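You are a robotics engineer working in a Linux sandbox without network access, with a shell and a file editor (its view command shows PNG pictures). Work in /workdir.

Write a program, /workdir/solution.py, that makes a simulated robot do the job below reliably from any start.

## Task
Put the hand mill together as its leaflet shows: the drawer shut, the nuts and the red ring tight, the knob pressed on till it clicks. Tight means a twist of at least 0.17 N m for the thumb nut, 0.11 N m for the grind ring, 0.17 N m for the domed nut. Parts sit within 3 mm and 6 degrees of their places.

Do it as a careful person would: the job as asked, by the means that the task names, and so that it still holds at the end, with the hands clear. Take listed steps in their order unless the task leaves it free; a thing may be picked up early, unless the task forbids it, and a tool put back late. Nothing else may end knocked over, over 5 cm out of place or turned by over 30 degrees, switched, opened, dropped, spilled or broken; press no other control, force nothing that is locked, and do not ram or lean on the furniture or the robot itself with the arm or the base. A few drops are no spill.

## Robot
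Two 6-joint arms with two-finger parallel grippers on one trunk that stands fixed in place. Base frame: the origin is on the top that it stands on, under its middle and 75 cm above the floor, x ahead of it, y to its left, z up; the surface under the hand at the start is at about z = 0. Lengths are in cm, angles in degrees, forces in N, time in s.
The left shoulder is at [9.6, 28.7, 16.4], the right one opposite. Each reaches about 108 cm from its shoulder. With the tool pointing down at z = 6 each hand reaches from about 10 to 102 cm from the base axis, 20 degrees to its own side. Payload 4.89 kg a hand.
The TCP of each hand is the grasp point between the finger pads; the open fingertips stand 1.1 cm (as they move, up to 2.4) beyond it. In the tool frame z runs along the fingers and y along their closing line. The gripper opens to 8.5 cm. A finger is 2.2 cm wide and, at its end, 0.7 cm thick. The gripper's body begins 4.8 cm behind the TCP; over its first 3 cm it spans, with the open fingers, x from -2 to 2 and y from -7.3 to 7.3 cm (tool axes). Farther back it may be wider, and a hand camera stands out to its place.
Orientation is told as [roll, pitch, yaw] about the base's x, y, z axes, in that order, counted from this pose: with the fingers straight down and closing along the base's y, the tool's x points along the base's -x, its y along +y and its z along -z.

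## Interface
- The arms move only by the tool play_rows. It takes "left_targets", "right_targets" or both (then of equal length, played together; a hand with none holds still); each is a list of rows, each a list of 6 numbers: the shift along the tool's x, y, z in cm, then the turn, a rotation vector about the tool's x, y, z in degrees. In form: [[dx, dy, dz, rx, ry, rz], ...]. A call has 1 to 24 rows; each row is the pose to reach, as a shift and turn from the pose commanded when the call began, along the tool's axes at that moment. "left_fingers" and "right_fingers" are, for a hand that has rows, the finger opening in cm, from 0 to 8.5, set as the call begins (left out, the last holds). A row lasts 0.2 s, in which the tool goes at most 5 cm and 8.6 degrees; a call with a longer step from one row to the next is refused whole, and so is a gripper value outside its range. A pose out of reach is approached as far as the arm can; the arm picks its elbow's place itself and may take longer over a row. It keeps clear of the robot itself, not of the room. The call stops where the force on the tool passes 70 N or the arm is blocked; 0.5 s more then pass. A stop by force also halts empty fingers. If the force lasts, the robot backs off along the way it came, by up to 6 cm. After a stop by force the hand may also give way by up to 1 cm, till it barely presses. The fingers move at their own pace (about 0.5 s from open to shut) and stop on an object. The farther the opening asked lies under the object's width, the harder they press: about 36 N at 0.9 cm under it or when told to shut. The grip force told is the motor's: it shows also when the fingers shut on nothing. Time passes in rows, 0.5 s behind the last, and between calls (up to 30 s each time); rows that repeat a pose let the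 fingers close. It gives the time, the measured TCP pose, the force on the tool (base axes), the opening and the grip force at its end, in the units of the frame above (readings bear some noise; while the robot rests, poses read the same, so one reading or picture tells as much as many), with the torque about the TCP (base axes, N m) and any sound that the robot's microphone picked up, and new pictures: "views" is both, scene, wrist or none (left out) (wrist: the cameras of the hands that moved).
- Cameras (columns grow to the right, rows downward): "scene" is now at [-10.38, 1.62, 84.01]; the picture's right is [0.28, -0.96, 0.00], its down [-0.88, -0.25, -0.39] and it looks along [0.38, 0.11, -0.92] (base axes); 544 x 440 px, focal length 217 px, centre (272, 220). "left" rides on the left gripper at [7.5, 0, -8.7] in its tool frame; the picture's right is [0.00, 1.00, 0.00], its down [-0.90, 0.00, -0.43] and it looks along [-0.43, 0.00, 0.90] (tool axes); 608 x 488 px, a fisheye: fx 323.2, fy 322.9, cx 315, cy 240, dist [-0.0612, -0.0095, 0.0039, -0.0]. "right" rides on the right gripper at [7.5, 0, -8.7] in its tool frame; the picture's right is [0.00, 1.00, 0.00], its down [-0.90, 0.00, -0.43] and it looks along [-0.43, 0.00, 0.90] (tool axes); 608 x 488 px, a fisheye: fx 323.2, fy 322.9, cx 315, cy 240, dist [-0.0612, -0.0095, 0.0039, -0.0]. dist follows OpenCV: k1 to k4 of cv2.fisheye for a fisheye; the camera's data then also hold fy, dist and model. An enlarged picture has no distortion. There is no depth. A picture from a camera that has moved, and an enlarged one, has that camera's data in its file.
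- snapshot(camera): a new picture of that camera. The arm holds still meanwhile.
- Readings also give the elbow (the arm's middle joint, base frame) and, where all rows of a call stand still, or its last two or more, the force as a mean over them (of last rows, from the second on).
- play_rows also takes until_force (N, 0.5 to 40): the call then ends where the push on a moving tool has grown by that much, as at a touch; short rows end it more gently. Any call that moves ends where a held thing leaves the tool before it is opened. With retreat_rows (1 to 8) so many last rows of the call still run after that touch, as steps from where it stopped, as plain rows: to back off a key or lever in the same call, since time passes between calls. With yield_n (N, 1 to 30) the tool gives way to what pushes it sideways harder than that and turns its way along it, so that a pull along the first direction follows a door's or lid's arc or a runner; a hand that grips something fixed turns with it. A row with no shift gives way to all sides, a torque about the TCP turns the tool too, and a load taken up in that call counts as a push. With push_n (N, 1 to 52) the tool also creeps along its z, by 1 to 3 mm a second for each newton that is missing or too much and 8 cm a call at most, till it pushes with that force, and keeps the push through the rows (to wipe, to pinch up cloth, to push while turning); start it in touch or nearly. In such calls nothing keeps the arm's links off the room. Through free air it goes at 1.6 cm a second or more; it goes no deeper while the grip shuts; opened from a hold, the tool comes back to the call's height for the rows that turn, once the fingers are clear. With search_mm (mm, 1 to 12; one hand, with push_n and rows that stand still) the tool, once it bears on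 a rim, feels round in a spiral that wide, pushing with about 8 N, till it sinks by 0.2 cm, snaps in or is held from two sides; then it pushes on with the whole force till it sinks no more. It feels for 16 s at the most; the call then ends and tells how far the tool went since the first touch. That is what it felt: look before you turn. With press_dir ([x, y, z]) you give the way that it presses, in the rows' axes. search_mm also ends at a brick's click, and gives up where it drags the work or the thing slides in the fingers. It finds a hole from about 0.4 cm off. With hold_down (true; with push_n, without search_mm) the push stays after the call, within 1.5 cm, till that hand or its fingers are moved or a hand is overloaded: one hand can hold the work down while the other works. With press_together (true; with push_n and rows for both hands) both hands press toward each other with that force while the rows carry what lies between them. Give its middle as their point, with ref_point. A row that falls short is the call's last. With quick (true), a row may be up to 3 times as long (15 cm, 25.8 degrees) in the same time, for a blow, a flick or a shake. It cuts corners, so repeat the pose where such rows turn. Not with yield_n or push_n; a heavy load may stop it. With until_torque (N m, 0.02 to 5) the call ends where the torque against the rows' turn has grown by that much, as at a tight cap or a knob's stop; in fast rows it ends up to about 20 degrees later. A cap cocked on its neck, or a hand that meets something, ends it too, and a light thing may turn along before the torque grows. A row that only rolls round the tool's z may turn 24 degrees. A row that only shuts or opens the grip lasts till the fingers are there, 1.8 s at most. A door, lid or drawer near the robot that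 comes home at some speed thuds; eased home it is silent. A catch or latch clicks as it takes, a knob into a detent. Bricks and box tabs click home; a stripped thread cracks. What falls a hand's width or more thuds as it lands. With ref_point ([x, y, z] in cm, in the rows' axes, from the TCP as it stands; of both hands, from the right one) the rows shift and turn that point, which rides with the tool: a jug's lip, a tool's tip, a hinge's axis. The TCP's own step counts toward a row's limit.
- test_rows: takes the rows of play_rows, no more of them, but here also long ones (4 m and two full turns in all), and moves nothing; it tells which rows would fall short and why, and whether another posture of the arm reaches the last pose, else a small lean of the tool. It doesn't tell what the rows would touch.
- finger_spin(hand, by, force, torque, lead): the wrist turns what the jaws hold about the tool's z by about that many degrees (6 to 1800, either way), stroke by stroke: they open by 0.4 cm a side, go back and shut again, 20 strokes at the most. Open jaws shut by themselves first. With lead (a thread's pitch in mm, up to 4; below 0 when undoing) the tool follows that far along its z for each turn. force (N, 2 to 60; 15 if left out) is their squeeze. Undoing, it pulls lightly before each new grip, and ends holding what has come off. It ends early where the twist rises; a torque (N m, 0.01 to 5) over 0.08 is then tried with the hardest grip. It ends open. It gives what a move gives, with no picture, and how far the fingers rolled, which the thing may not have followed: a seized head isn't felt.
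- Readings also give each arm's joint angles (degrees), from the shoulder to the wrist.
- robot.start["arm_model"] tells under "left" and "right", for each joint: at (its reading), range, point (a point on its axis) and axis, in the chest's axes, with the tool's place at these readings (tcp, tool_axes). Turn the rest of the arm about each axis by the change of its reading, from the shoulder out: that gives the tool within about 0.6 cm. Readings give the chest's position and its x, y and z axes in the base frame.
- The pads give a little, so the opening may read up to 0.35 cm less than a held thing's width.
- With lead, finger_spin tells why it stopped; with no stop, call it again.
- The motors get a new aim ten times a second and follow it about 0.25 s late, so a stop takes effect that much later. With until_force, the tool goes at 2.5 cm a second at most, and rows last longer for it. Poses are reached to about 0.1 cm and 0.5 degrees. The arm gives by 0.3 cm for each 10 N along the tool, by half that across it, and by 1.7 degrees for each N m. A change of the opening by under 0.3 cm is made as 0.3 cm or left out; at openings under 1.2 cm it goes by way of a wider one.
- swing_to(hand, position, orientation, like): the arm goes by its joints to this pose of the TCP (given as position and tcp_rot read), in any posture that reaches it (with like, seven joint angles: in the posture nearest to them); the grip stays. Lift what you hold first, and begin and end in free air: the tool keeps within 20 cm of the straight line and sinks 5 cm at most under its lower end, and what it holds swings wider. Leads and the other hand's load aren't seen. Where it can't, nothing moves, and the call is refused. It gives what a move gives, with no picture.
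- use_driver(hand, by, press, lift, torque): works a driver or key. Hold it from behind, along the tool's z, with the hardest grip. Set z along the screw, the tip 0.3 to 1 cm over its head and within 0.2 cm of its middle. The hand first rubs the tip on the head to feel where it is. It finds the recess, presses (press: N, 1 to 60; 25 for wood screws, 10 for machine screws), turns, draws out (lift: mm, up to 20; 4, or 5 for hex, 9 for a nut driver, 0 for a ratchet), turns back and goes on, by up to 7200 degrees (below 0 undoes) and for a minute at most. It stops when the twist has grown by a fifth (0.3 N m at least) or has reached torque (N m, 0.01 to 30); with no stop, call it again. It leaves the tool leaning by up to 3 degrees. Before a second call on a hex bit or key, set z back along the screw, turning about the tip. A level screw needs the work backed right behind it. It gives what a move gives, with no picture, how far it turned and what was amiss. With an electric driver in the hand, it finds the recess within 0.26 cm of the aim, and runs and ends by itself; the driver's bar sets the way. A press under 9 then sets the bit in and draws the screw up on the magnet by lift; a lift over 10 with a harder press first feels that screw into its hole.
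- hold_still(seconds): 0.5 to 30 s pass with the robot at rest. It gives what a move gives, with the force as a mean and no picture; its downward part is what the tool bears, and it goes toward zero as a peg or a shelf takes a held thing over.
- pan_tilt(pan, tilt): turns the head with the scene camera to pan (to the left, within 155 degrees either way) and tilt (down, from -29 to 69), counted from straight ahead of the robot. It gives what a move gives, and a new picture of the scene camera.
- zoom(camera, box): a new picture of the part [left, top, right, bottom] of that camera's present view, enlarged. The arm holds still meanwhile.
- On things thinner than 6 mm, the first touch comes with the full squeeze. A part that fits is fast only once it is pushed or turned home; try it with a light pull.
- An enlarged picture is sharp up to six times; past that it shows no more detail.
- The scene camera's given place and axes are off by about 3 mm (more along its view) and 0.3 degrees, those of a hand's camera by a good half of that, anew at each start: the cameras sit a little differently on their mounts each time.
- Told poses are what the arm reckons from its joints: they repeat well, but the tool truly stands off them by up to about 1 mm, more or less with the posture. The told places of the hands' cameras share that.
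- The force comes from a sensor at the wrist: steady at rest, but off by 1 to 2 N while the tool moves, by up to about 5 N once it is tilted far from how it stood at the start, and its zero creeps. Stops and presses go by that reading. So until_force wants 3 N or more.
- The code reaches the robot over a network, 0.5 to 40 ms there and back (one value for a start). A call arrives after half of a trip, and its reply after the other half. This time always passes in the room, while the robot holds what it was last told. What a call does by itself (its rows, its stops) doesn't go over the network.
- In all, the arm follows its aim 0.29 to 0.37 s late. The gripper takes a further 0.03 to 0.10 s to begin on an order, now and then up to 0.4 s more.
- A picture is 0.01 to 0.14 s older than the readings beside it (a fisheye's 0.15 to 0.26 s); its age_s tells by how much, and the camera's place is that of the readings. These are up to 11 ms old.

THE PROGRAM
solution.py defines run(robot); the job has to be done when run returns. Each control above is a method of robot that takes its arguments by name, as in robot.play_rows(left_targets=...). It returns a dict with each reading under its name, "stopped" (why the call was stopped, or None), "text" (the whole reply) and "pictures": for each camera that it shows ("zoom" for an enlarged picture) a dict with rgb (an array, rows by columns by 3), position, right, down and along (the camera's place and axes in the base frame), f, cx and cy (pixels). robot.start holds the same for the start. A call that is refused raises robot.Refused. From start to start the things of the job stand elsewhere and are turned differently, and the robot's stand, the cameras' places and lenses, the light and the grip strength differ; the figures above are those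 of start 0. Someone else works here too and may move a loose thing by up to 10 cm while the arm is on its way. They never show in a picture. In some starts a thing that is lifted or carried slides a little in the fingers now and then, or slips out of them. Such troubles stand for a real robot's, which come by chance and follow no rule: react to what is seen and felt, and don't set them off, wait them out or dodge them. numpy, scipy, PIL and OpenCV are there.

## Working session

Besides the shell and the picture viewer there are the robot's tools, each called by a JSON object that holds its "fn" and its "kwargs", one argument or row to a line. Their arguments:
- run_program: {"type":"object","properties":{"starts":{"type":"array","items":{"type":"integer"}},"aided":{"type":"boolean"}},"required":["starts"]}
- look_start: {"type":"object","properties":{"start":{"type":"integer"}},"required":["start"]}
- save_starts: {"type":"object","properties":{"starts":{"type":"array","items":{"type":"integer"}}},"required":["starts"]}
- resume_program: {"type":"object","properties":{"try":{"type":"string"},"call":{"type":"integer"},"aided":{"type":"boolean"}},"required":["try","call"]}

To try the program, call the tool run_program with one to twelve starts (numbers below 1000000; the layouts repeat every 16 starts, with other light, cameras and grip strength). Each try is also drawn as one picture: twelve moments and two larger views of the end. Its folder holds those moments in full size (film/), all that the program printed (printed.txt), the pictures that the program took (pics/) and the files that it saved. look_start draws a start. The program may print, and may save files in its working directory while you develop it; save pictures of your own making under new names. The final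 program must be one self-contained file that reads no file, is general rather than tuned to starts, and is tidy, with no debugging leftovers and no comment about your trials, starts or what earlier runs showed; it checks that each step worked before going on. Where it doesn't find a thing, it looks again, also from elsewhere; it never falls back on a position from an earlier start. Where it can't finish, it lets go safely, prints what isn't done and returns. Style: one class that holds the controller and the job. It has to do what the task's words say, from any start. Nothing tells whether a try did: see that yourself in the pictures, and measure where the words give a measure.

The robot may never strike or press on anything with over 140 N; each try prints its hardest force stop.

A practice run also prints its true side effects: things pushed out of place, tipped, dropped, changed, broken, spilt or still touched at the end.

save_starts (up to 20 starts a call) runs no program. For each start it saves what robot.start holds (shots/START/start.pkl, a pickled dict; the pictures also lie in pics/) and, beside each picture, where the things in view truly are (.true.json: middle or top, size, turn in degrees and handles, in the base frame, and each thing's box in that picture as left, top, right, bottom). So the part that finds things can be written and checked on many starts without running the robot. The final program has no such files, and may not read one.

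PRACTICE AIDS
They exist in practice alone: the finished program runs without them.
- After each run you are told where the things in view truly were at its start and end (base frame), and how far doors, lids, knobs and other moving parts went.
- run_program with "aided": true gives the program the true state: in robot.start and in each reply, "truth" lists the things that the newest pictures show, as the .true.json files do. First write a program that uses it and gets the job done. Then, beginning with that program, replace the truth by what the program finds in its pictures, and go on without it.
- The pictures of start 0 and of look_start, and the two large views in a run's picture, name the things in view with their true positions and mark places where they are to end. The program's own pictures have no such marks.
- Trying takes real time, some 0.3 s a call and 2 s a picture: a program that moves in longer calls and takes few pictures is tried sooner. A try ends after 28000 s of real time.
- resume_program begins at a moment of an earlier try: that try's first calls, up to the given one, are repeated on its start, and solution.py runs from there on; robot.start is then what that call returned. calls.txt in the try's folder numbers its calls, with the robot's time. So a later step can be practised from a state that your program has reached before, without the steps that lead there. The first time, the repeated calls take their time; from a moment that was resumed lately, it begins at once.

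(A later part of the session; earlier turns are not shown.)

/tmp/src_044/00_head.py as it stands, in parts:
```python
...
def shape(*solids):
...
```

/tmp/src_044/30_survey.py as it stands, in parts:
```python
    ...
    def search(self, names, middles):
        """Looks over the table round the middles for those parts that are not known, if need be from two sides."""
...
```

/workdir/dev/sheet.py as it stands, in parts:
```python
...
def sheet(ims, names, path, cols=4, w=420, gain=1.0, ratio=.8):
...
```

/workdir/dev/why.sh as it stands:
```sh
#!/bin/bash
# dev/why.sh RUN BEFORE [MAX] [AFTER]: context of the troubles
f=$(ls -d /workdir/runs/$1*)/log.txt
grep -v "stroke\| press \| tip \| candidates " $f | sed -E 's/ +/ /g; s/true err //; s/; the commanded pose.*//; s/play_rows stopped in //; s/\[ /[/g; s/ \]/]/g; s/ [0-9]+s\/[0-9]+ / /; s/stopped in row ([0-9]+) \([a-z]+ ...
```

```bash
cd /workdir && for s in 95 90 89; do echo "=== $s"; dev/why.sh 044_start$s 4 5 3 190; done
```

```text
=== 95
#499 STEP 16 screw the domed nut tight
#499 plan dome left lean 0 cost 0.65 [37.04 -15.06 4.12 y106.1 t180.0] [36.64 9.66 20.32 y74.2 t180.0]
#501 last look dome [37.07 -15.03 1.40 y136.1 t0.0] share 0.65 moved [0.02 0.02 -0.] [-0. -0. -0.] | [0.03 0.03 0.05] yaw 127 tilt 0
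#506 in hand dome [37.11 -15.10 7.77 y-74.1 t0.4] share 0.13 moved [-0.05 0. -0.] [0. -0. -0.] | [-0.11 0.4 -0.02] yaw 123 tilt 4
trying again: the dome has slipped
#513 lowered dome 0.11 [37.09, -15.0, 4.34] [0.0, 0.2, -73.6] F [0.6, 0.2, 1.4] T [-0.01, -0.04, 0.01] o 2.33 24.0
#522 judge dome 2 l [36.93 -14.66 1.39 y130.0 t0.0] score 1.00 lead 0.31 colour 0.20 | [-0.03 0.06 0.06] yaw 122 tilt 0
#522 plan dome left lean 0 cost 0.65 [36.93 -14.66 4.11 y-170.0 t180.0] [36.64 9.66 20.32 y-150.8 t180.0]
--
#604 felt [0. 0.03 0.11 0.12 0.15 0.18 0.2 0.18 0.12 0.03 0.11 0.17 0.23 0.25] 0.02
#605 tight dome 5.9939628282372075 0.25
#609 plan knob left lean 0 cost 0.0 [32.78 -23.30 4.54 y112.2 t180.0] [29.13 9.48 20.13 y136.4 t180.0]
#612 last look knob [32.60 -23.31 1.40 y157.2 t0.0] share 0.21 moved [-0.18 -0. 0.] [-0. -0. 0.] | [-0.3 0.51 0.] yaw 71 tilt 0
trying again: the knob is not where it was
#625 judge knob 2 r [32.31 -22.87 1.41 y-168.1 t0.0] score 1.06 lead 0.35 colour 0.26 | [-0.01 0.07 -0.01] yaw 71 tilt 0
#625 plan knob left lean 0 cost 0.0 [32.31 -22.87 4.55 y116.9 t180.0] [29.13 9.48 20.13 y136.4 t180.0]
#628 last look knob [32.27 -22.86 1.41 y-168.1 t0.0] share 0.50 moved [-0.03 0.01 0.] [0. 0. -0.] | [0.03 0.06 -0.01] yaw 71 tilt 0
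=== 90
#101 judge second nut 2 l [19.15 9.87 -0.00 y-87.6 t0.0] score 0.97 lead 0.49 colour 0.26 | [0.05 0.03 0.] yaw 176 tilt 0
#106 judge collar 2 l [14.98 -5.92 -0.01 y-48.5 t0.0] score 0.93 lead 0.48 colour 0.29 | [0.02 0.02 -0.] yaw -108 tilt 0
#111 judge cone 2 l [43.46 -9.40 0.84 y83.8 t38.7] score 0.77 lead 0.63 colour 0.17 | [0.08 0.06 0.06] yaw -146 tilt 39
#115 judge cone 2 l [37.84 -43.04 1.79 y-86.3 t94.1] score 0.25 lead 0.21 colour 0.04 | [7.15 33.7 -0.13] yaw -146 tilt 39
trying again: the left hand has no clear way
#143 judge cone 2 r [43.53 -9.28 0.79 y84.1 t38.2] score 0.79 lead 0.62 colour 0.19 | [0.02 -0.07 0.1] yaw -146 tilt 39
#148 judge dome 2 r [51.02 -3.22 -0.00 y89.6 t0.0] score 0.60 lead 0.18 colour 0.39 | [-0.02 -0.08 0.05] yaw 124 tilt 0
#150 judge dome 3 r [51.00 -3.23 -0.02 y-72.3 t0.0] score 0.78 lead 0.53 colour 0.37 | [0. -0.07 0.07] yaw 124 tilt 0
--
#210 lowered cone 0.07 [22.48, 16.66, 2.77] [0.1, -0.4, 60.1] F [0.3, 0.2, 0.1] T [-0.02, -0.01, 0.01] o 2.74 38.7
#216 judge cone 2 r [22.54 16.57 -0.01 y18.7 t0.0] score 1.00 lead 0.79 colour 0.27 | [-0.04 -0.07 0.01] yaw -85 tilt 0
#216 plan cone left lean 30 cost 1.525 [22.77 15.89 2.79 y108.7 t150.0] [38.02 10.43 9.89 y101.5 t150.0]
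#220 last look cone [22.56 16.44 -0.01 y18.7 t0.0] share 0.66 moved [0.02 -0.13 0.] [-0.01 -0. 0.] | [-0.06 0.06 0.01] yaw -85 tilt 0
trying again: the cone was missed
#234 judge cone 2 l [16.94 13.33 0.01 y-155.7 t0.0] score 0.90 lead 0.62 colour 0.22 | [0.06 0.07 -0.01] yaw -75 tilt 0
#234 plan cone right lean 30 cost 1.525 [17.65 13.26 2.81 y174.3 t150.0] [37.73 11.84 9.89 y-78.5 t150.0]
#238 last look cone [16.94 13.45 0.02 y-155.7 t0.0] share 0.70 moved [0.01 0.12 0.] [-0. -0. 0.] | [0.06 -0.05 -0.02] yaw -75 tilt 0
=== 89
#210 lowered cone -0.51 [31.41, 11.05, 9.32] [-0.3, -29.9, -3.3] F [-0.1, -0.8, 0.4] T [0.07, 0.04, 0.03] o 2.71 24.7
#212 STEP 7 put the burr in
#212 plan burr left lean 30 cost 1.525 [43.44 15.67 3.11 y136.8 t150.0] [32.62 10.93 9.79 y176.6 t150.0]
#215 last look burr [42.99 16.11 0.02 y-133.2 t0.0] share 0.88 moved [0.01 0. 0.01] [-0. -0. 0.] | [0.01 -0.01 -0.02] yaw 87 tilt 0
trying again: the burr was missed
#228 judge burr 2 l [51.59 14.22 0.01 y-133.6 t0.0] score 0.83 lead 0.50 colour 0.49 | [0.01 -0.02 -0.01] yaw 95 tilt 0
#228 plan burr left lean 30 cost 1.525 [51.60 13.58 3.11 y91.4 t150.0] [32.62 10.93 9.79 y176.6 t150.0]
#230 last look burr [51.58 14.21 0.02 y-133.6 t0.0] share 0.85 moved [-0.01 -0. 0.01] [-0. 0. -0.] | [0.02 -0.01 -0.02] yaw 95 tilt 0
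```

```bash
cd /workdir && dev/why.sh 044_start94 12 1 14 200; ls runs/044_start94/dbg | grep "mill_case.jpg" | head -6; cat dev/dbg.py
```

```text
#122 STEP 2 make room
#122 spot [38.62 22.22 0.06 y-174.3 t0.1] [] []
#122 STEP 3 put the drawer in
#122 plan drawer right lean 0 [22.76 12.83 4.83 y-146.3 t179.9] [33.53 29.74 6.02 y95.7 t179.9]
#124 last look drawer [22.73 18.04 -0.03 y-56.1 t0.1] share 0.79 moved [0.04 0.06 -0.02] [0.06 -0.01 0.2] | [-0.08 0.07 0.05] yaw -56 tilt 0
#129 in hand drawer [22.71 17.98 6.50 y-56.0 t0.4] share 0.75 moved [-0.03 0.03 0.] [-0.17 -0.24 0.07] | [-0.06 0.03 0.02] yaw -56 tilt 0
#132 mill case [38.62 22.07 0.00 y-174.4 t0.0] share 0.59 moved [-0. -0.15 -0.06] [-0.07 0.04 -0.09] | [-0.02 0.23 0.04] yaw -174 tilt 0
#134 in hand drawer [37.42 33.84 1.07 y-174.7 t0.4] share 0.75 moved [0.01 -0.02 0.02] [0.26 0.06 -0.01] | [-0.05 0.16 -0.06] yaw -175 tilt 1
#136 drawer in [32.86, 35.7, 5.94] [0.1, 0.2, -84.2] F [-0.1, -0.6, -0.7] T [0.11, 0.02, 0.02] o 0.4 32.4 touch5
#137 mill case [39.03 23.70 0.00 y179.0 t0.0] share 0.37 moved [0.41 1.63 -0.] [0. 0. -6.57] | [-0.43 -1.4 0.04] yaw -174 tilt 0
#138 drawer in [33.39, 34.86, 6.06] [0.0, 0.5, -85.6] F [-0.3, 0.0, -0.2] T [0.03, -0.01, 0.02] o 0.4 32.5 touch5
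#139 mill case [38.89 23.34 -0.00 y178.3 t0.0] share 0.22 moved [-0.14 -0.36 -0.] [-0. -0. -0.67] | [-0.19 -1.24 0.04] yaw -176 tilt 0
trying again: the mill is not where it was
#147 lowered drawer -0.02 [22.88, 12.93, 4.82] [0.4, -0.1, 33.7] F [0.2, -0.3, 0.8] T [0.06, -0.02, 0.03] o 0.4 32.3
#161 judge drawer 2 l [22.76 18.12 -0.05 y-56.2 t0.0] score 1.00 lead 0.29 colour 0.28 | [-0.01 -0.12 0.06] yaw -56 tilt 0
#161 plan drawer right lean 0 [22.84 12.97 4.80 y-146.2 t180.0] [34.39 29.52 5.96 y92.3 t180.0]
#165 last look drawer [22.75 18.05 -0.06 y-56.4 t0.1] share 0.77 moved [-0. -0.07 -0.01] [0.1 0. -0.22] | [-0. -0.05 0.07] yaw -56 tilt 0
#170 in hand drawer [22.80 17.99 6.44 y-56.5 t0.4] share 0.75 moved [-0.02 0.02 -0.02] [-0.21 -0.5 0.03] | [-0.04 0.01 -0.03] yaw -56 tilt 0
#173 mill case [38.71 21.86 0.00 y-176.3 t0.0] share 0.57 moved [-0.32 0.16 -0.] [-0. -0. 1.31] | [-0.01 0.24 0.04] yaw -176 tilt 0
#175 in hand drawer [37.97 33.81 1.12 y-176.3 t0.3] share 0.72 moved [0.01 -0.02 0.01] [0.2 0.1 0.03] | [-0.02 0.2 -0.01] yaw -176 tilt 1
#177 drawer in [33.87, 29.59, 5.98] [0.2, 0.2, -86.2] F [-0.4, 0.1, -0.7] T [0.01, -0.02, 0.01] o 0.4 32.2
#178 mill case [38.77 21.89 0.00 y-176.5 t0.0] share 0.71 moved [0.05 0.02 -0.] [0. 0. -0.17] | [-0.07 0.21 0.04] yaw -176 tilt 0
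#180 STEP 4 shut the drawer
#183 mill case [38.71 22.11 0.01 y-175.9 t0.0] share 0.73 moved [-0.06 0.22 0.01] [-0. -0. 0.57] | [-0.01 -0.01 0.03] yaw -176 tilt 0
#184 drawer gap drawer [38.36 27.08 0.99 y-175.9 t0.0] share 0.71 moved [0.07 -0.17 -0.16] [0.18 0.22 -0.25] | [0. 0.02 0.02] yaw -176 tilt 0
#187 pushed [38.08, 30.68, 4.61] [0.2, -19.7, -86.1] F [0.1, 4.2, 0.6] T [0.08, 0.12, -0.05] o 0.0 26.2
#190 mill case [38.73 21.87 0.03 y-175.9 t0.0] share 0.65 moved [0.01 -0.24 0.02] [-0. -0. 0.] | [-0.03 0.03 0.01] yaw -176 tilt 0
076_132_mill_case.jpg
080_137_mill_case.jpg
082_139_mill_case.jpg
092_173_mill_case.jpg
096_178_mill_case.jpg
098_183_mill_case.jpg
"""python dev/dbg.py run pattern... : contact sheet of the debug pictures"""
import sys,glob,cv2,os; sys.path.insert(0,'/workdir/dev')
from sheet import sheet
run=glob.glob('/workdir/runs/'+sys.argv[1]+'*')[0]
fs=sorted({f for p in sys.argv[2:] or [''] for f in glob.glob(f'{run}/dbg/*{p}*.jpg')})
n=len(fs); cols=min(n,3 if n<7 else 4 if n<13 else 6)
sheet([cv2.imread(f)[:,:,::-1] for f in fs],[os.path.basename(f)[:-4] for f in fs],'/workdir/pics/a.png',cols=cols,w=min(480,1500//cols),ratio=1); print(n)
```

```bash
cd /workdir && python dev/dbg.py 044_start94 _132_mill _134_in _137_mill _139_mill _173_mill _178_mill
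```

```text
6
```

View /workdir/pics/a.png

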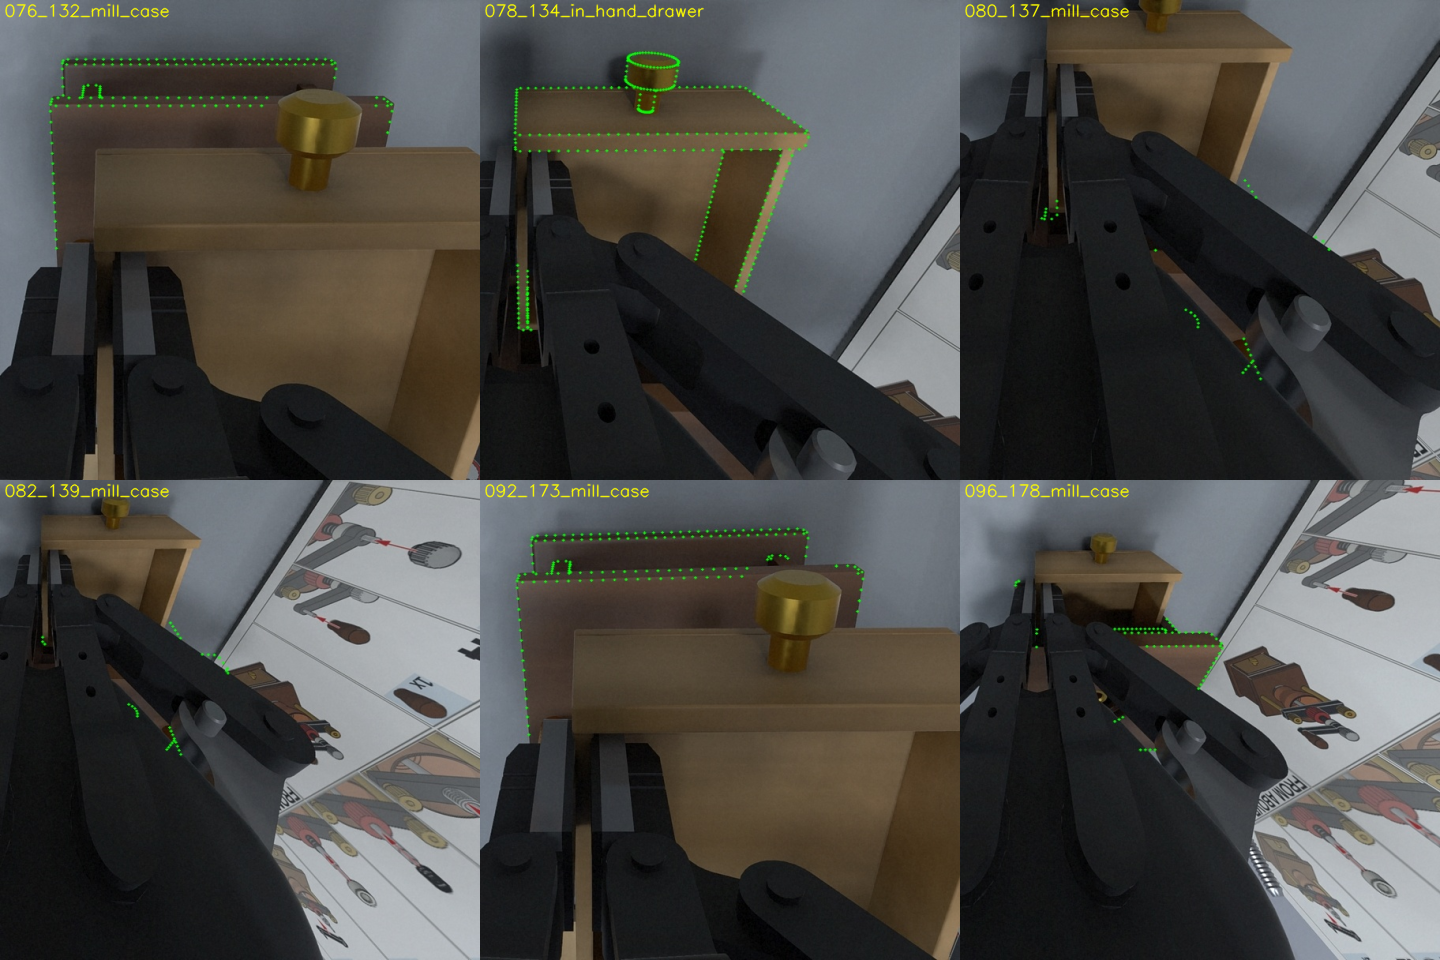

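```bash
cd /workdir && grep -n -A3 "^#267" runs/044_start87/log.txt | cut -c1-220; sed -n 265,274p runs/044_start87/calls.txt; grep "dome\|knob\|spindle\|stands" runs/044_start95/log.txt | grep -v "stroke\| tip \|candid" | sed -E 's/ +/ /g' | cut -c1-190 | head -24; python dev/dbg.py 044_start95 _501_last _506_in _612_last; cp pics/a.png pics/b.png; python dev/dbg.py 044_start87 _267_last _283_last _280_judge; python -c "
import cv2,numpy as np
a=cv2.imread('/workdir/pics/a.png');b=cv2.imread('/workdir/pics/b.png');w=min(a.shape[1],b.shape[1]);cv2.imwrite('/workdir/pics/a.png',np.vstack([a[:480,:w],b[:,:w]]))"
```

```text
115:#267 688s/886 last look first nut [30.84 0.29 0.01 y-14.1 t0.0] share 0.33 moved [-0.11 -0.11 -0.  ] [ 0. -0. -0.] | true err [ 0.06  0.11 -0.01] yaw 103 tilt 0
116-trying again: the first nut was met too early
117-#275 700s/894 candidates first nut [30.80 0.33 -0.00 y0.0 t0.0] 0.52 [30.93 -0.78 1.40 y0.0 t0.0] 0.09
118-#280 712s/905 judge first nut 2 r [30.87 0.34 -0.00 y-144.3 t0.0] score 0.92 lead 0.47 colour 0.27 | true err [0.03 0.06 0.  ] yaw 103 tilt 0
265 682.2 s play_rows
266 687.5 s play_rows
267 687.5 s zoom
268 689.1 s play_rows
269 691.2 s play_rows
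270 692.8 s play_rows
271 693.9 s play_rows
272 695.4 s play_rows
273 697.5 s play_rows
274 700.4 s play_rows
#54 142s/113 stands [33.14 -13.18 -0.00 y90.0 t0.0] [0. 0.04]
#59 158s/131 judge spindle 2 r [38.68 -21.18 0.42 y130.7 t0.1] score 0.68 lead 1.00 colour 0.40 | true err [ 0.01 0.08 -0.02] yaw -90 tilt 0
#94 274s/358 judge knob 2 l [32.78 -23.30 1.40 y157.2 t0.0] score 0.85 lead 0.28 colour 0.25 | true err [0.02 0.1 0. ] yaw 70 tilt 0
#114 328s/491 judge dome 2 l [37.04 -15.06 1.40 y136.1 t0.0] score 1.04 lead 0.28 colour 0.25 | true err [0.06 0.06 0.05] yaw 127 tilt 0
#148 435s/734 STEP 5 put the spindle in
#148 435s/739 plan spindle right lean 0 cost 0.0 [38.69 -21.17 10.92 y-169.3 t179.9] [36.67 9.78 15.96 y-132.3 t180.0]
#152 446s/745 last look spindle [38.73 -21.15 0.41 y130.7 t0.1] share 0.54 moved [ 0.05 0.03 -0. ] [-0.03 -0.05 0. ] | true err [-0.03 0.04 -0.01] yaw -90 tilt 0
#157 453s/750 in hand spindle [38.69 -21.21 6.94 y10.6 t0.1] share 0.70 moved [0.07 0.01 0. ] [-0.07 -0.09 0. ] | true err [ 0.01 0.1 -0.04] yaw -90 tilt 0
#160 457s/758 in hand spindle [38.59 11.95 8.44 y47.7 t0.3] share 0.74 moved [ 0. 0. -0.] [-0.01 -0.01 0. ] | true err [ 0. 0.12 -0.04] yaw -53 tilt 0
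#164 464s/762 lowered spindle -0.04 [36.65, 9.89, 15.89] [-0.1, 0.2, 47.7] F [0.2, 0.1, 0.3] T [0.01, 0.05, -0.01] o 0.95 23.7
#499 1174s/1359 STEP 16 screw the domed nut tight
#499 1174s/1360 plan dome left lean 0 cost 0.65 [37.04 -15.06 4.12 y106.1 t180.0] [36.64 9.66 20.32 y74.2 t180.0]
#501 1180s/1363 last look dome [37.07 -15.03 1.40 y136.1 t0.0] share 0.65 moved [ 0.02 0.02 -0. ] [-0. -0. -0.] | true err [0.03 0.03 0.05] yaw 127 tilt 0
#506 1188s/1368 in hand dome [37.11 -15.10 7.77 y-74.1 t0.4] share 0.13 moved [-0.05 0. -0. ] [ 0. -0. -0.] | true err [-0.11 0.4 -0.02] yaw 123 tilt 4
trying again: the dome has slipped
#513 1198s/1374 lowered dome 0.11 [37.09, -15.0, 4.34] [0.0, 0.2, -73.6] F [0.6, 0.2, 1.4] T [-0.01, -0.04, 0.01] o 2.33 24.0
#522 1216s/1386 judge dome 2 l [36.93 -14.66 1.39 y130.0 t0.0] score 1.00 lead 0.31 colour 0.20 | true err [-0.03 0.06 0.06] yaw 122 tilt 0
#522 1216s/1387 plan dome left lean 0 cost 0.65 [36.93 -14.66 4.11 y-170.0 t180.0] [36.64 9.66 20.32 y-150.8 t180.0]
#524 1220s/1389 last look dome [36.88 -14.64 1.39 y130.0 t0.0] share 0.62 moved [-0.05 0.02 -0. ] [-0. 0. 0.] | true err [0.02 0.04 0.06] yaw 122 tilt 0
#529 1227s/1393 in hand dome [36.96 -14.65 7.75 y10.0 t0.4] share 0.33 moved [-0.1 -0. -0. ] [-0. 0.01 -0. ] | true err [-0.46 -0.05 0.1 ] yaw 110 tilt 2
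#532 1230s/1396 in hand dome [39.18 11.06 20.21 y29.3 t0.2] share 0.28 moved [ 0.03 -0. 0. ] [ 0. 0. -0.] | true err [-0.38 -0.16 0.04] yaw 129 tilt 2
#536 1235s/1399 lowered dome 0.51 [36.52, 9.62, 20.95] [-0.1, -0.1, 29.2] F [-0.6, 1.2, 1.5] T [-0.15, -0.06, 0.0] o 2.35 23.8
#538 1238s/1402 lowered dome 0.49 [36.55, 9.59, 20.93] [-0.1, -0.1, 29.2] F [-0.5, 0.9, 0.8] T [-0.11, -0.07, 0.0] o 2.35 23.3
#540 1240s/1405 lowered dome 0.49 [36.55, 9.66, 20.93] [-0.1, -0.1, 29.2] F [-0.1, 0.1, 1.2] T [-0.01, 0.01, 0.02] o 2.35 24.1
3
4
```

View /workdir/pics/a.png

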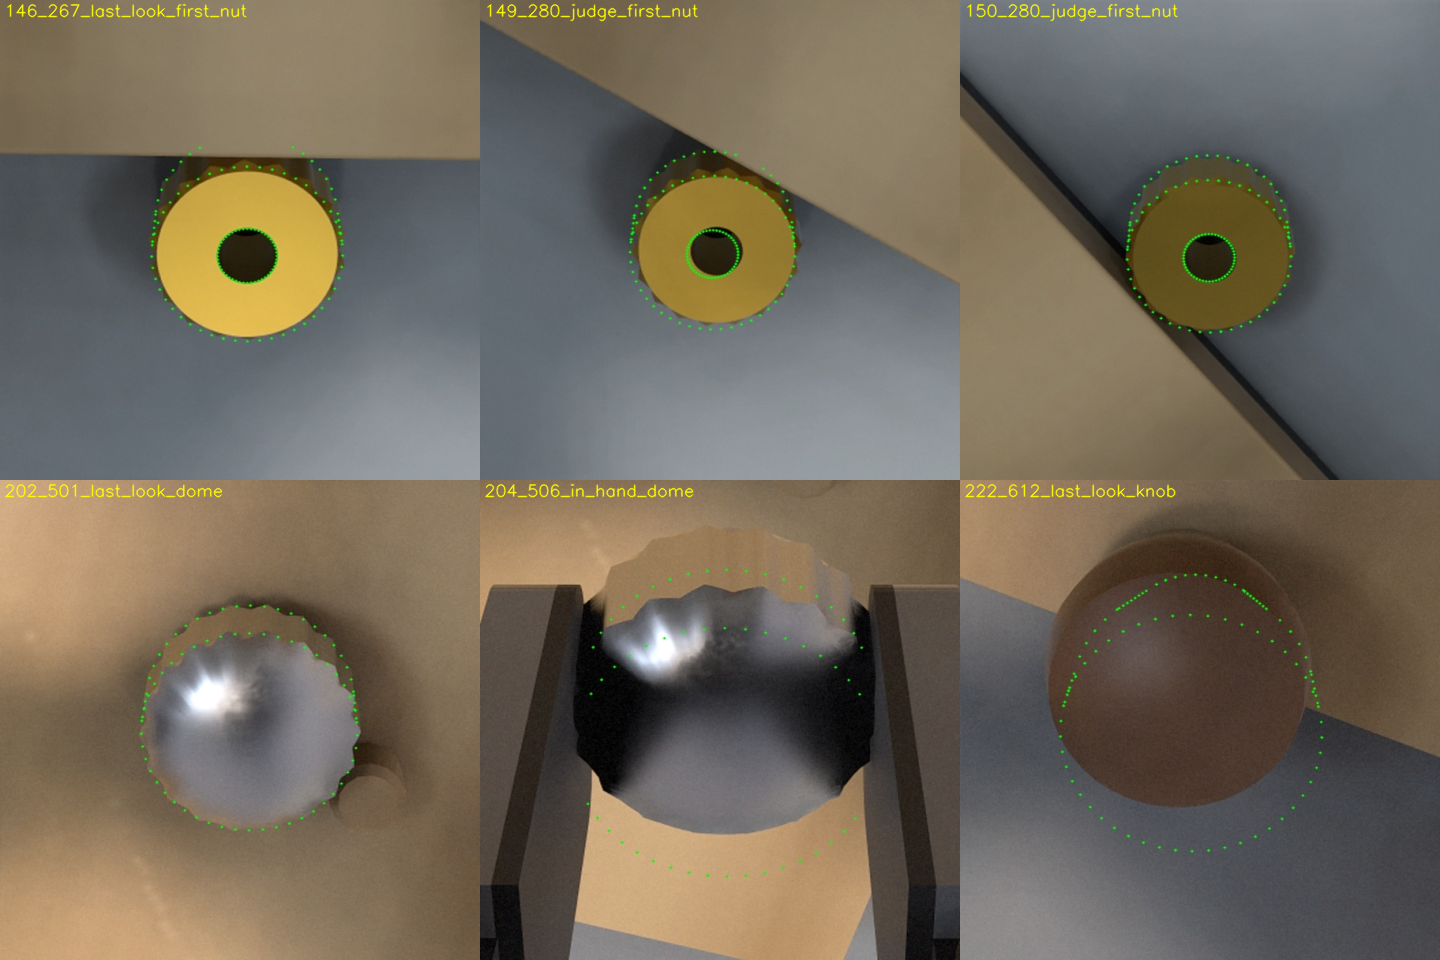

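```bash
cd /workdir && cat dev/slides.py; cat dev/off.py | head -30; python dev/slides.py 044 2>&1 | head -50 | cut -c1-200
```

```text
import glob,re,sys,numpy as np
for f in sorted(glob.glob('/workdir/runs/%s*/log.txt'%sys.argv[1])):
    for l in open(f):
        m=re.search(r"in hand (.*?) \[.* t([\d.]+)\] share ([\d.]+) moved \[(.*?)\] \[(.*?)\] \| true err \[(.*?)\] yaw (\S+) tilt (\S+)",l)
        if m:
            mv,tr,er=(np.array(m[k].split(),float) for k in (4,5,6))
            if np.abs(er).max()>.24 or np.abs(mv).max()>.14 or abs(float(m[2])-float(m[8]))>3.5 or float(m[3])<.45:
                print(f[14:25],l.split()[0],m[1],'t',m[2],'true',m[8],'share',m[3],'moved',mv,tr,'err',er)
"""offline access to the program's code"""
import glob,sys; sys.path.insert(0,'/workdir/dev')
exec("".join(open(f).read() for f in sorted(glob.glob('/workdir/src/[0-8]*.py')))+open('/workdir/dev/tail.py').read())
from sheet import sheet
def blank(cls=None):
    b=object.__new__(cls or Dev); b.things={}; b.load=dict.fromkeys(HANDS); b.walls=np.zeros((0,3)); b.mount={c:np.eye(4) for c in (*HANDS,'scene')}; b.now={'time_s':0}; return b
b=blank()
def drawn(view,items,gain=1.25,r=18):
    im=(255*np.clip(view.rgb/255*gain,0,1)**.8).astype(np.uint8)
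    for form,pose in items:
        for u,v in project(view,b.outline(form,pose,view)[0])-.5: cv2.circle(im,(int(u*16),int(v*16)),r,(0,255,0),-1,cv2.LINE_AA,4)
    return im
044_start82 #249 first nut t 0.3 true 2 share 0.41 moved [-0.05 -0.01  0.01] [-0.   -0.01 -0.  ] err [ 0.01 -0.01  0.04]
044_start82 #435 spring t 0.1 true 1 share 0.35 moved [ 0.08 -0.    0.  ] [ 0.   -0.01 -0.  ] err [-0.09  0.01 -0.05]
044_start82 #438 spring t 0.3 true 1 share 0.33 moved [0.02 0.   0.  ] [ 0. -0.  0.] err [-0.07  0.06  0.06]
044_start83 #144 bridge t 0.1 true 0 share 0.85 moved [ 0.03 -0.01  0.26] [-0.   -0.35  0.02] err [-0.04  0.01 -0.02]
044_start83 #192 spindle t 0.8 true 1 share 0.78 moved [0.22 0.01 0.02] [-0.02  0.77 -0.  ] err [ 0.02  0.03 -0.13]
044_start83 #293 first nut t 0.1 true 0 share 0.34 moved [ 0.04 -0.    0.  ] [-0.   -0.01 -0.  ] err [ 0.   -0.02 -0.05]
044_start83 #296 first nut t 0.2 true 1 share 0.40 moved [ 0. -0.  0.] [-0. -0. -0.] err [-0.08 -0.04 -0.01]
044_start83 #366 second nut t 0.2 true 1 share 0.37 moved [ 0.   -0.01  0.  ] [-0.   -0.01 -0.  ] err [ 0.02 -0.01  0.  ]
044_start83 #490 collar t 0.2 true 180 share 0.65 moved [ 0.08 -0.    0.01] [-0.   -0.02 -0.  ] err [-0.06  0.06  0.07]
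044_start83 #493 collar t 0.3 true 180 share 0.75 moved [ 0.  0. -0.] [-0.   -0.04 -0.  ] err [-0.04  0.    0.01]
044_start84 #391 second nut t 0.5 true 1 share 0.39 moved [0.02 0.01 0.01] [ 0. -0.  0.] err [-0.01  0.01  0.08]
044_start84 #663 knob t 0.2 true 0 share 0.56 moved [ 0.17 -0.   -0.02] [0.   0.04 0.  ] err [-0.08 -0.01 -0.01]
044_start85 #172 case t 1.2 true 1 share 0.52 moved [-0.02 -0.15  0.04] [ 0.87 -0.21  0.29] err [0.07 0.05 0.01]
044_start85 #214 drawer t 2.3 true 3 share 0.81 moved [0.12 0.03 0.18] [-0.4   2.38  0.  ] err [ 0.16  0.13 -0.03]
044_start85 #237 spindle t 0.1 true 0 share 0.71 moved [ 0.15 -0.02  0.01] [ 0.05 -0.06 -0.  ] err [-0.05 -0.01 -0.04]
044_start85 #254 cone t 0.3 true 0 share 0.44 moved [ 0.05 -0.01 -0.01] [-0.   -0.01  0.  ] err [0.05 0.04 0.  ]
044_start85 #410 second nut t 0.1 true 1 share 0.43 moved [ 0.09 -0.01  0.01] [-0.   -0.01 -0.  ] err [-0.04 -0.05  0.01]
044_start85 #706 knob t 0.2 true 0 share 0.54 moved [ 0.15 -0.01 -0.01] [0.   0.03 0.  ] err [ 0.01 -0.   -0.03]
044_start87 #357 second nut t 0.1 true 1 share 0.37 moved [-0.04  0.01  0.  ] [ 0. -0.  0.] err [ 0.08  0.09 -0.03]
044_start87 #360 second nut t 0.2 true 1 share 0.42 moved [-0.02  0.    0.01] [ 0. -0.  0.] err [-0.01  0.02 -0.03]
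044_start87 #600 knob t 12.5 true 1 share 0.48 moved [ 0.09 -0.01 -0.  ] [-0.    0.01 -0.  ] err [-0.1  -0.05 -0.14]
044_start87 #620 knob t 14.6 true 0 share 0.31 moved [ 0.08 -0.01  0.  ] [ 0.   -0.01  0.  ] err [-0.1  -0.02 -0.14]
044_start87 #641 knob t 0.1 true 0 share 0.37 moved [-0.06 -0.   -0.  ] [0. 0. 0.] err [-0.22 -0.02 -0.01]
044_start89 #315 first nut t 0.1 true 1 share 0.41 moved [ 0.11 -0.    0.01] [-0.   -0.01 -0.  ] err [-0.04  0.02 -0.02]
044_start89 #391 second nut t 0.1 true 1 share 0.48 moved [-0.2  -0.01 -0.01] [-0.    0.03 -0.  ] err [-0.02 -0.02 -0.02]
044_start89 #566 dome t 0.2 true 1 share 0.39 moved [ 0.07 -0.    0.01] [ 0. -0.  0.] err [-0.11  0.04  0.  ]
044_start89 #637 knob t 0.0 true 1 share 0.35 moved [ 0.04 -0.01 -0.02] [0.   0.01 0.  ] err [ 0.05  0.12 -0.03]
044_start89 #640 knob t 0.4 true 1 share 0.41 moved [ 0.02 -0.01 -0.02] [0.   0.01 0.  ] err [-0.03  0.06 -0.01]
044_start90 #207 cone t 38.3 true 41 share 0.42 moved [ 0.05 -0.01  0.  ] [-0.01  0.   -0.  ] err [ 0.   -0.13  0.05]
044_start90 #319 first nut t 0.2 true 1 share 0.42 moved [0.04 0.01 0.  ] [ 0. -0.  0.] err [ 0.04 -0.08 -0.01]
044_start90 #322 first nut t 0.2 true 1 share 0.36 moved [0. 0. 0.] [ 0.   -0.01  0.  ] err [-0.04 -0.09  0.06]
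044_start90 #496 spring t 0.3 true 0 share 0.42 moved [0.07 0.01 0.  ] [ 0. -0. -0.] err [ 0.01 -0.03 -0.02]
044_start90 #627 knob t 79.2 true 75 share 0.64 moved [-0.08  0.    0.  ] [-0.    0.01 -0.  ] err [ 0.16  0.05 -0.05]
044_start91 #169 hopper t 0.3 true 0 share 0.72 moved [ 0.16 -0.01  0.01] [0.   0.52 0.  ] err [-0.03 -0.06 -0.02]
044_start91 #203 case t 3.1 true 7 share 0.45 moved [-0.08  0.09 -0.36] [-0.48 -3.01  0.01] err [-0.06 -0.13  0.34]
044_start91 #556 spring t 0.3 true 0 share 0.43 moved [ 0.06 -0.    0.01] [-0. -0.  0.] err [-0.04  0.08 -0.02]
044_start92 #145 spring t 0.0 true 0 share 0.44 moved [0.05 0.01 0.  ] [ 0.   -0.01 -0.  ] err [-0.04 -0.06  0.01]
044_start92 #162 case t 0.8 true 1 share 0.59 moved [ 0.03 -0.13  0.17] [ 0.63 -0.04  0.15] err [-0.02 -0.08  0.01]
044_start92 #361 second nut t 0.1 true 1 share 0.38 moved [-0.   -0.01  0.01] [-0.   -0.01 -0.  ] err [-0.07 -0.03  0.07]
044_start94 #289 first nut t 0.1 true 1 share 0.41 moved [ 0.01 -0.    0.  ] [-0.   -0.01 -0.  ] err [-0.   -0.05  0.04]
044_start94 #360 second nut t 90.0 true 90 share 0.44 moved [-0.02  0.    0.01] [ 0. -0. -0.] err [-0.   -0.07  0.08]
044_start94 #499 spring t 0.2 true 0 share 0.42 moved [ 0.09 -0.    0.  ] [ 0.   -0.01 -0.  ] err [-0.01  0.13 -0.01]
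044_start94 #681 knob t 0.2 true 0 share 0.36 moved [ 0.06 -0.   -0.02] [0. 0. 0.] err [ 0.04  0.13 -0.06]
044_start95 #506 dome t 0.4 true 4 share 0.13 moved [-0.05  0.   -0.  ] [ 0. -0. -0.] err [-0.11  0.4  -0.02]
044_start95 #529 dome t 0.4 true 2 share 0.33 moved [-0.1 -0.  -0. ] [-0.    0.01 -0.  ] err [-0.46 -0.05  0.1 ]
044_start95 #532 dome t 0.2 true 2 share 0.28 moved [ 0.03 -0.    0.  ] [ 0.  0. -0.] err [-0.38 -0.16  0.04]
```

```bash
cd /workdir && python - <<'E'
import glob,re
for f in sorted(glob.glob('runs/0[34]*/log.txt')):
    L=open(f).read().splitlines()
    for i,l in enumerate(L):
        if 'left the tool' in l and 'STOP' in l:
            prev=[p for p in L[:i] if 'last look' in p][-1]; name=re.search(r'last look (.*?) \[',prev)[1]
            n=int(l.split()[1])-int(prev.split()[0][1:])
            nxt=[p for p in L[i:] if f'judge {name}' in p or f'spot' in p][:1]
            print(f[5:16],name,'calls after look',n,re.search(r'row \d+',l)[0],re.search(r'\[.*?\]',prev)[0],'->',nxt and re.search(r'\[.*?\]',nxt[0])[0], nxt and nxt[0][-12:])
E
grep -n "knob" runs/044_start87/log.txt | grep -v candid | sed -E 's/ +/ /g' | cut -c1-200 | head -14
```

```text
040_start66 bridge calls after look 4 row 8 [32.09 33.23 -0.02 y-89.3 t0.0] -> [23.66 32.88 -0.03 y-83.1 t0.0] w -83 tilt 0
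040_start67 drawer calls after look 11 row 6 [17.97 24.50 -0.04 y123.1 t0.1] -> [17.49 24.92 -0.07 y-55.8 t0.1] w 124 tilt 0
040_start67 burr calls after look 6 row 14 [36.85 42.86 -0.01 y35.3 t0.0] -> [34.90 28.64 0.00 y-135.2 t0.0]  -156 tilt 0
040_start68 second nut calls after look 4 row 8 [46.22 -9.80 -0.01 y26.0 t4.7] -> [46.44 -9.65 -0.01 y-9.7 t7.5] aw 28 tilt 0
040_start77 drawer calls after look 6 row 17 [15.49 29.11 -0.07 y47.8 t0.1] -> [23.85 26.06 -0.00 y-59.0 t0.0] w 121 tilt 0
040_start77 drawer calls after look 4 row 9 [23.91 25.94 -0.02 y-58.9 t0.0] -> [23.93 25.06 0.02 y-58.8 t0.0] w 121 tilt 0
040_start77 second nut calls after look 6 row 6 [47.89 2.74 0.00 y45.2 t0.0] -> [46.68 4.68 -0.01 y130.7 t0.0]  -176 tilt 0
040_start77 second nut calls after look 6 row 10 [46.60 4.53 -0.01 y130.7 t0.0] -> [46.55 0.01 1.40 y-14.1 t180.0] 145 tilt 180
044_start85 crank calls after look 4 row 6 [21.93 -13.56 0.03 y-179.9 t0.1] -> [21.97 -13.51 0.02 y179.9 t0.0] w 180 tilt 0
044_start88 drawer calls after look 6 row 7 [18.75 27.25 0.04 y148.0 t0.1] -> [35.29 26.71 -0.00 y30.4 t0.0] w 30 tilt 17
044_start91 case calls after look 6 row 15 [14.39 8.74 0.01 y12.3 t0.1] -> [24.82 14.79 0.00 y-65.0 t0.0] er', 'dome']
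044_start91 bridge calls after look 6 row 6 [28.80 33.73 0.01 y158.1 t0.0] -> [26.91 31.20 0.03 y176.9 t0.0] aw -3 tilt 0
044_start91 first nut calls after look 4 row 8 [42.03 -0.26 0.00 y148.9 t0.0] -> [41.75 -0.31 -0.00 y-163.3 t0.0] w 101 tilt 0
30:#90 251s/309 judge knob 2 l [29.66 -25.66 0.16 y-160.0 t12.6] score 0.86 lead 0.30 colour 0.12 | true err [-0.14 0.05 -0.12] yaw 73 tilt 0
247:#592 1412s/1515 STEP 17 press the knob on
248:#592 1412s/1516 shift knob left 0 [29.42 -25.02 3.23 y94.7 t167.4] [20.25 -15.59 3.14 y100.0 t180.0]
249:#595 1421s/1520 last look knob [29.61 -25.66 0.16 y-160.0 t12.6] share 0.42 moved [-0.05 0. 0. ] [-0. -0. -0.] | true err [-0.1 0.05 -0.13] yaw 73 tilt 0
250:#600 1429s/1523 in hand knob [29.61 -25.55 6.67 y-85.2 t12.5] share 0.48 moved [ 0.09 -0.01 -0. ] [-0. 0.01 -0. ] | true err [-0.1 -0.05 -0.14] yaw 73 tilt 1
251:#603 1435s/1526 lowered knob 0.27 [20.31, -15.73, 3.44] [-0.1, 0.2, -80.2] F [-0.8, -0.3, 1.6] T [0.0, -0.12, 0.03] o 2.75 38.6
252:#605 1437s/1527 lowered knob 0.27 [20.31, -15.73, 3.44] [-0.1, 0.2, -80.2] F [-0.8, -0.3, 1.8] T [0.01, -0.11, 0.04] o 2.75 38.8
253:#607 1439s/1528 lowered knob 0.27 [20.31, -15.73, 3.44] [-0.1, 0.1, -80.2] F [-0.7, -0.5, 1.6] T [0.05, -0.09, 0.02] o 2.75 38.6
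254:#613 1448s/1536 judge knob 2 l [19.98 -15.75 0.21 y163.6 t14.7] score 0.89 lead 0.23 colour 0.31 | true err [ 0.02 0.08 -0.16] yaw 79 tilt 0
255:#613 1448s/1536 shift knob left 0 [20.20 -14.99 3.25 y42.8 t165.3] [20.25 -15.59 3.14 y40.0 t180.0]
256:#615 1453s/1539 last look knob [20.05 -15.72 0.21 y163.6 t14.7] share 0.48 moved [0.08 0.03 0. ] [0. 0. 0.] | true err [-0.06 0.05 -0.16] yaw 79 tilt 0
257:#620 1461s/1543 in hand knob [20.09 -15.64 6.69 y-137.3 t14.6] share 0.31 moved [ 0.08 -0.01 0. ] [ 0. -0.01 0. ] | true err [-0.1 -0.02 -0.14] yaw 79 tilt 0
258:#623 1466s/1545 lowered knob 0.34 [20.2, -15.63, 3.53] [0.3, -0.1, -139.8] F [-0.8, 0.1, 1.3] T [-0.06, -0.1, 0.03] o 2.73 38.9
259:#625 1468s/1546 lowered knob 0.34 [20.21, -15.65, 3.53] [0.0, 0.0, -140.1] F [-1.0, -0.7, 1.6] T [0.08, -0.13, 0.03] o 2.73 38.5
```

```bash
cd /workdir && ls runs/043_start88/pics | grep png | sed -n 78,112p | tr '\n' ' '; awk '$4=="hold_still"{printf "%s ",$1}' runs/043_start88/calls.txt
```

```text
243_zoom.png 252_zoom.png 254_zoom.png 258_zoom.png 264_zoom.png 266_zoom.png 267_zoom.png 278_zoom.png 283_zoom.png 285_zoom.png 286_zoom.png 301_zoom.png 306_zoom.png 308_zoom.png 309_zoom.png 320_zoom.png 325_zoom.png 327_zoom.png 328_zoom.png 354_zoom.png 355_zoom.png 382_zoom.png 383_zoom.png 418_zoom.png 420_zoom.png 423_zoom.png 427_zoom.png 438_zoom.png 440_zoom.png 443_zoom.png 446_zoom.png 451_zoom.png 454_zoom.png 455_zoom.png 464_zoom.png 147 194 196 209 233 251 253 255 273 289 291 293 296 298 300 303 305 307 315 317 319 322 324 326 329 331 333 341 343 345 348 350 352 355 357 359 367 411 427 489 553 596 613 640 658 732 734 
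```

```bash
cd /workdir && python - <<'E'
import sys,cv2; sys.path.insert(0,'dev')
from sheet import sheet
n=[283,285,286,308,309,327,328,354]
sheet([cv2.imread(f'runs/043_start88/pics/{k}_zoom.png')[:,:,::-1] for k in n],list(map(str,n)),'/workdir/pics/a.png',cols=4,w=380,ratio=1)
E
sed -n 276,312p runs/043_start88/calls.txt | awk '{printf "%s:%s:%s ",$1,$2,substr($4,1,4)}'
```

```text
276:680.0:play 277:680.1:zoom 278:681.3:play 279:683.7:play 280:685.1:play 281:687.4:play 282:687.4:zoom 283:691.5:play 284:691.5:zoom 285:691.6:zoom 286:693.2:play 287:694.6:play 288:697.7:play 289:698.7:hold 290:699.9:play 291:700.9:hold 292:702.1:play 293:703.1:hold 294:706.3:play 295:709.6:play 296:710.6:hold 297:711.7:play 298:712.7:hold 299:713.9:play 300:714.9:hold 301:732.1:play 302:733.2:play 303:734.2:hold 304:735.3:play 305:736.3:hold 306:737.4:play 307:738.4:hold 308:740.2:play 309:742.0:play 310:742.0:zoom 311:742.1:zoom 312:743.9:play 
```

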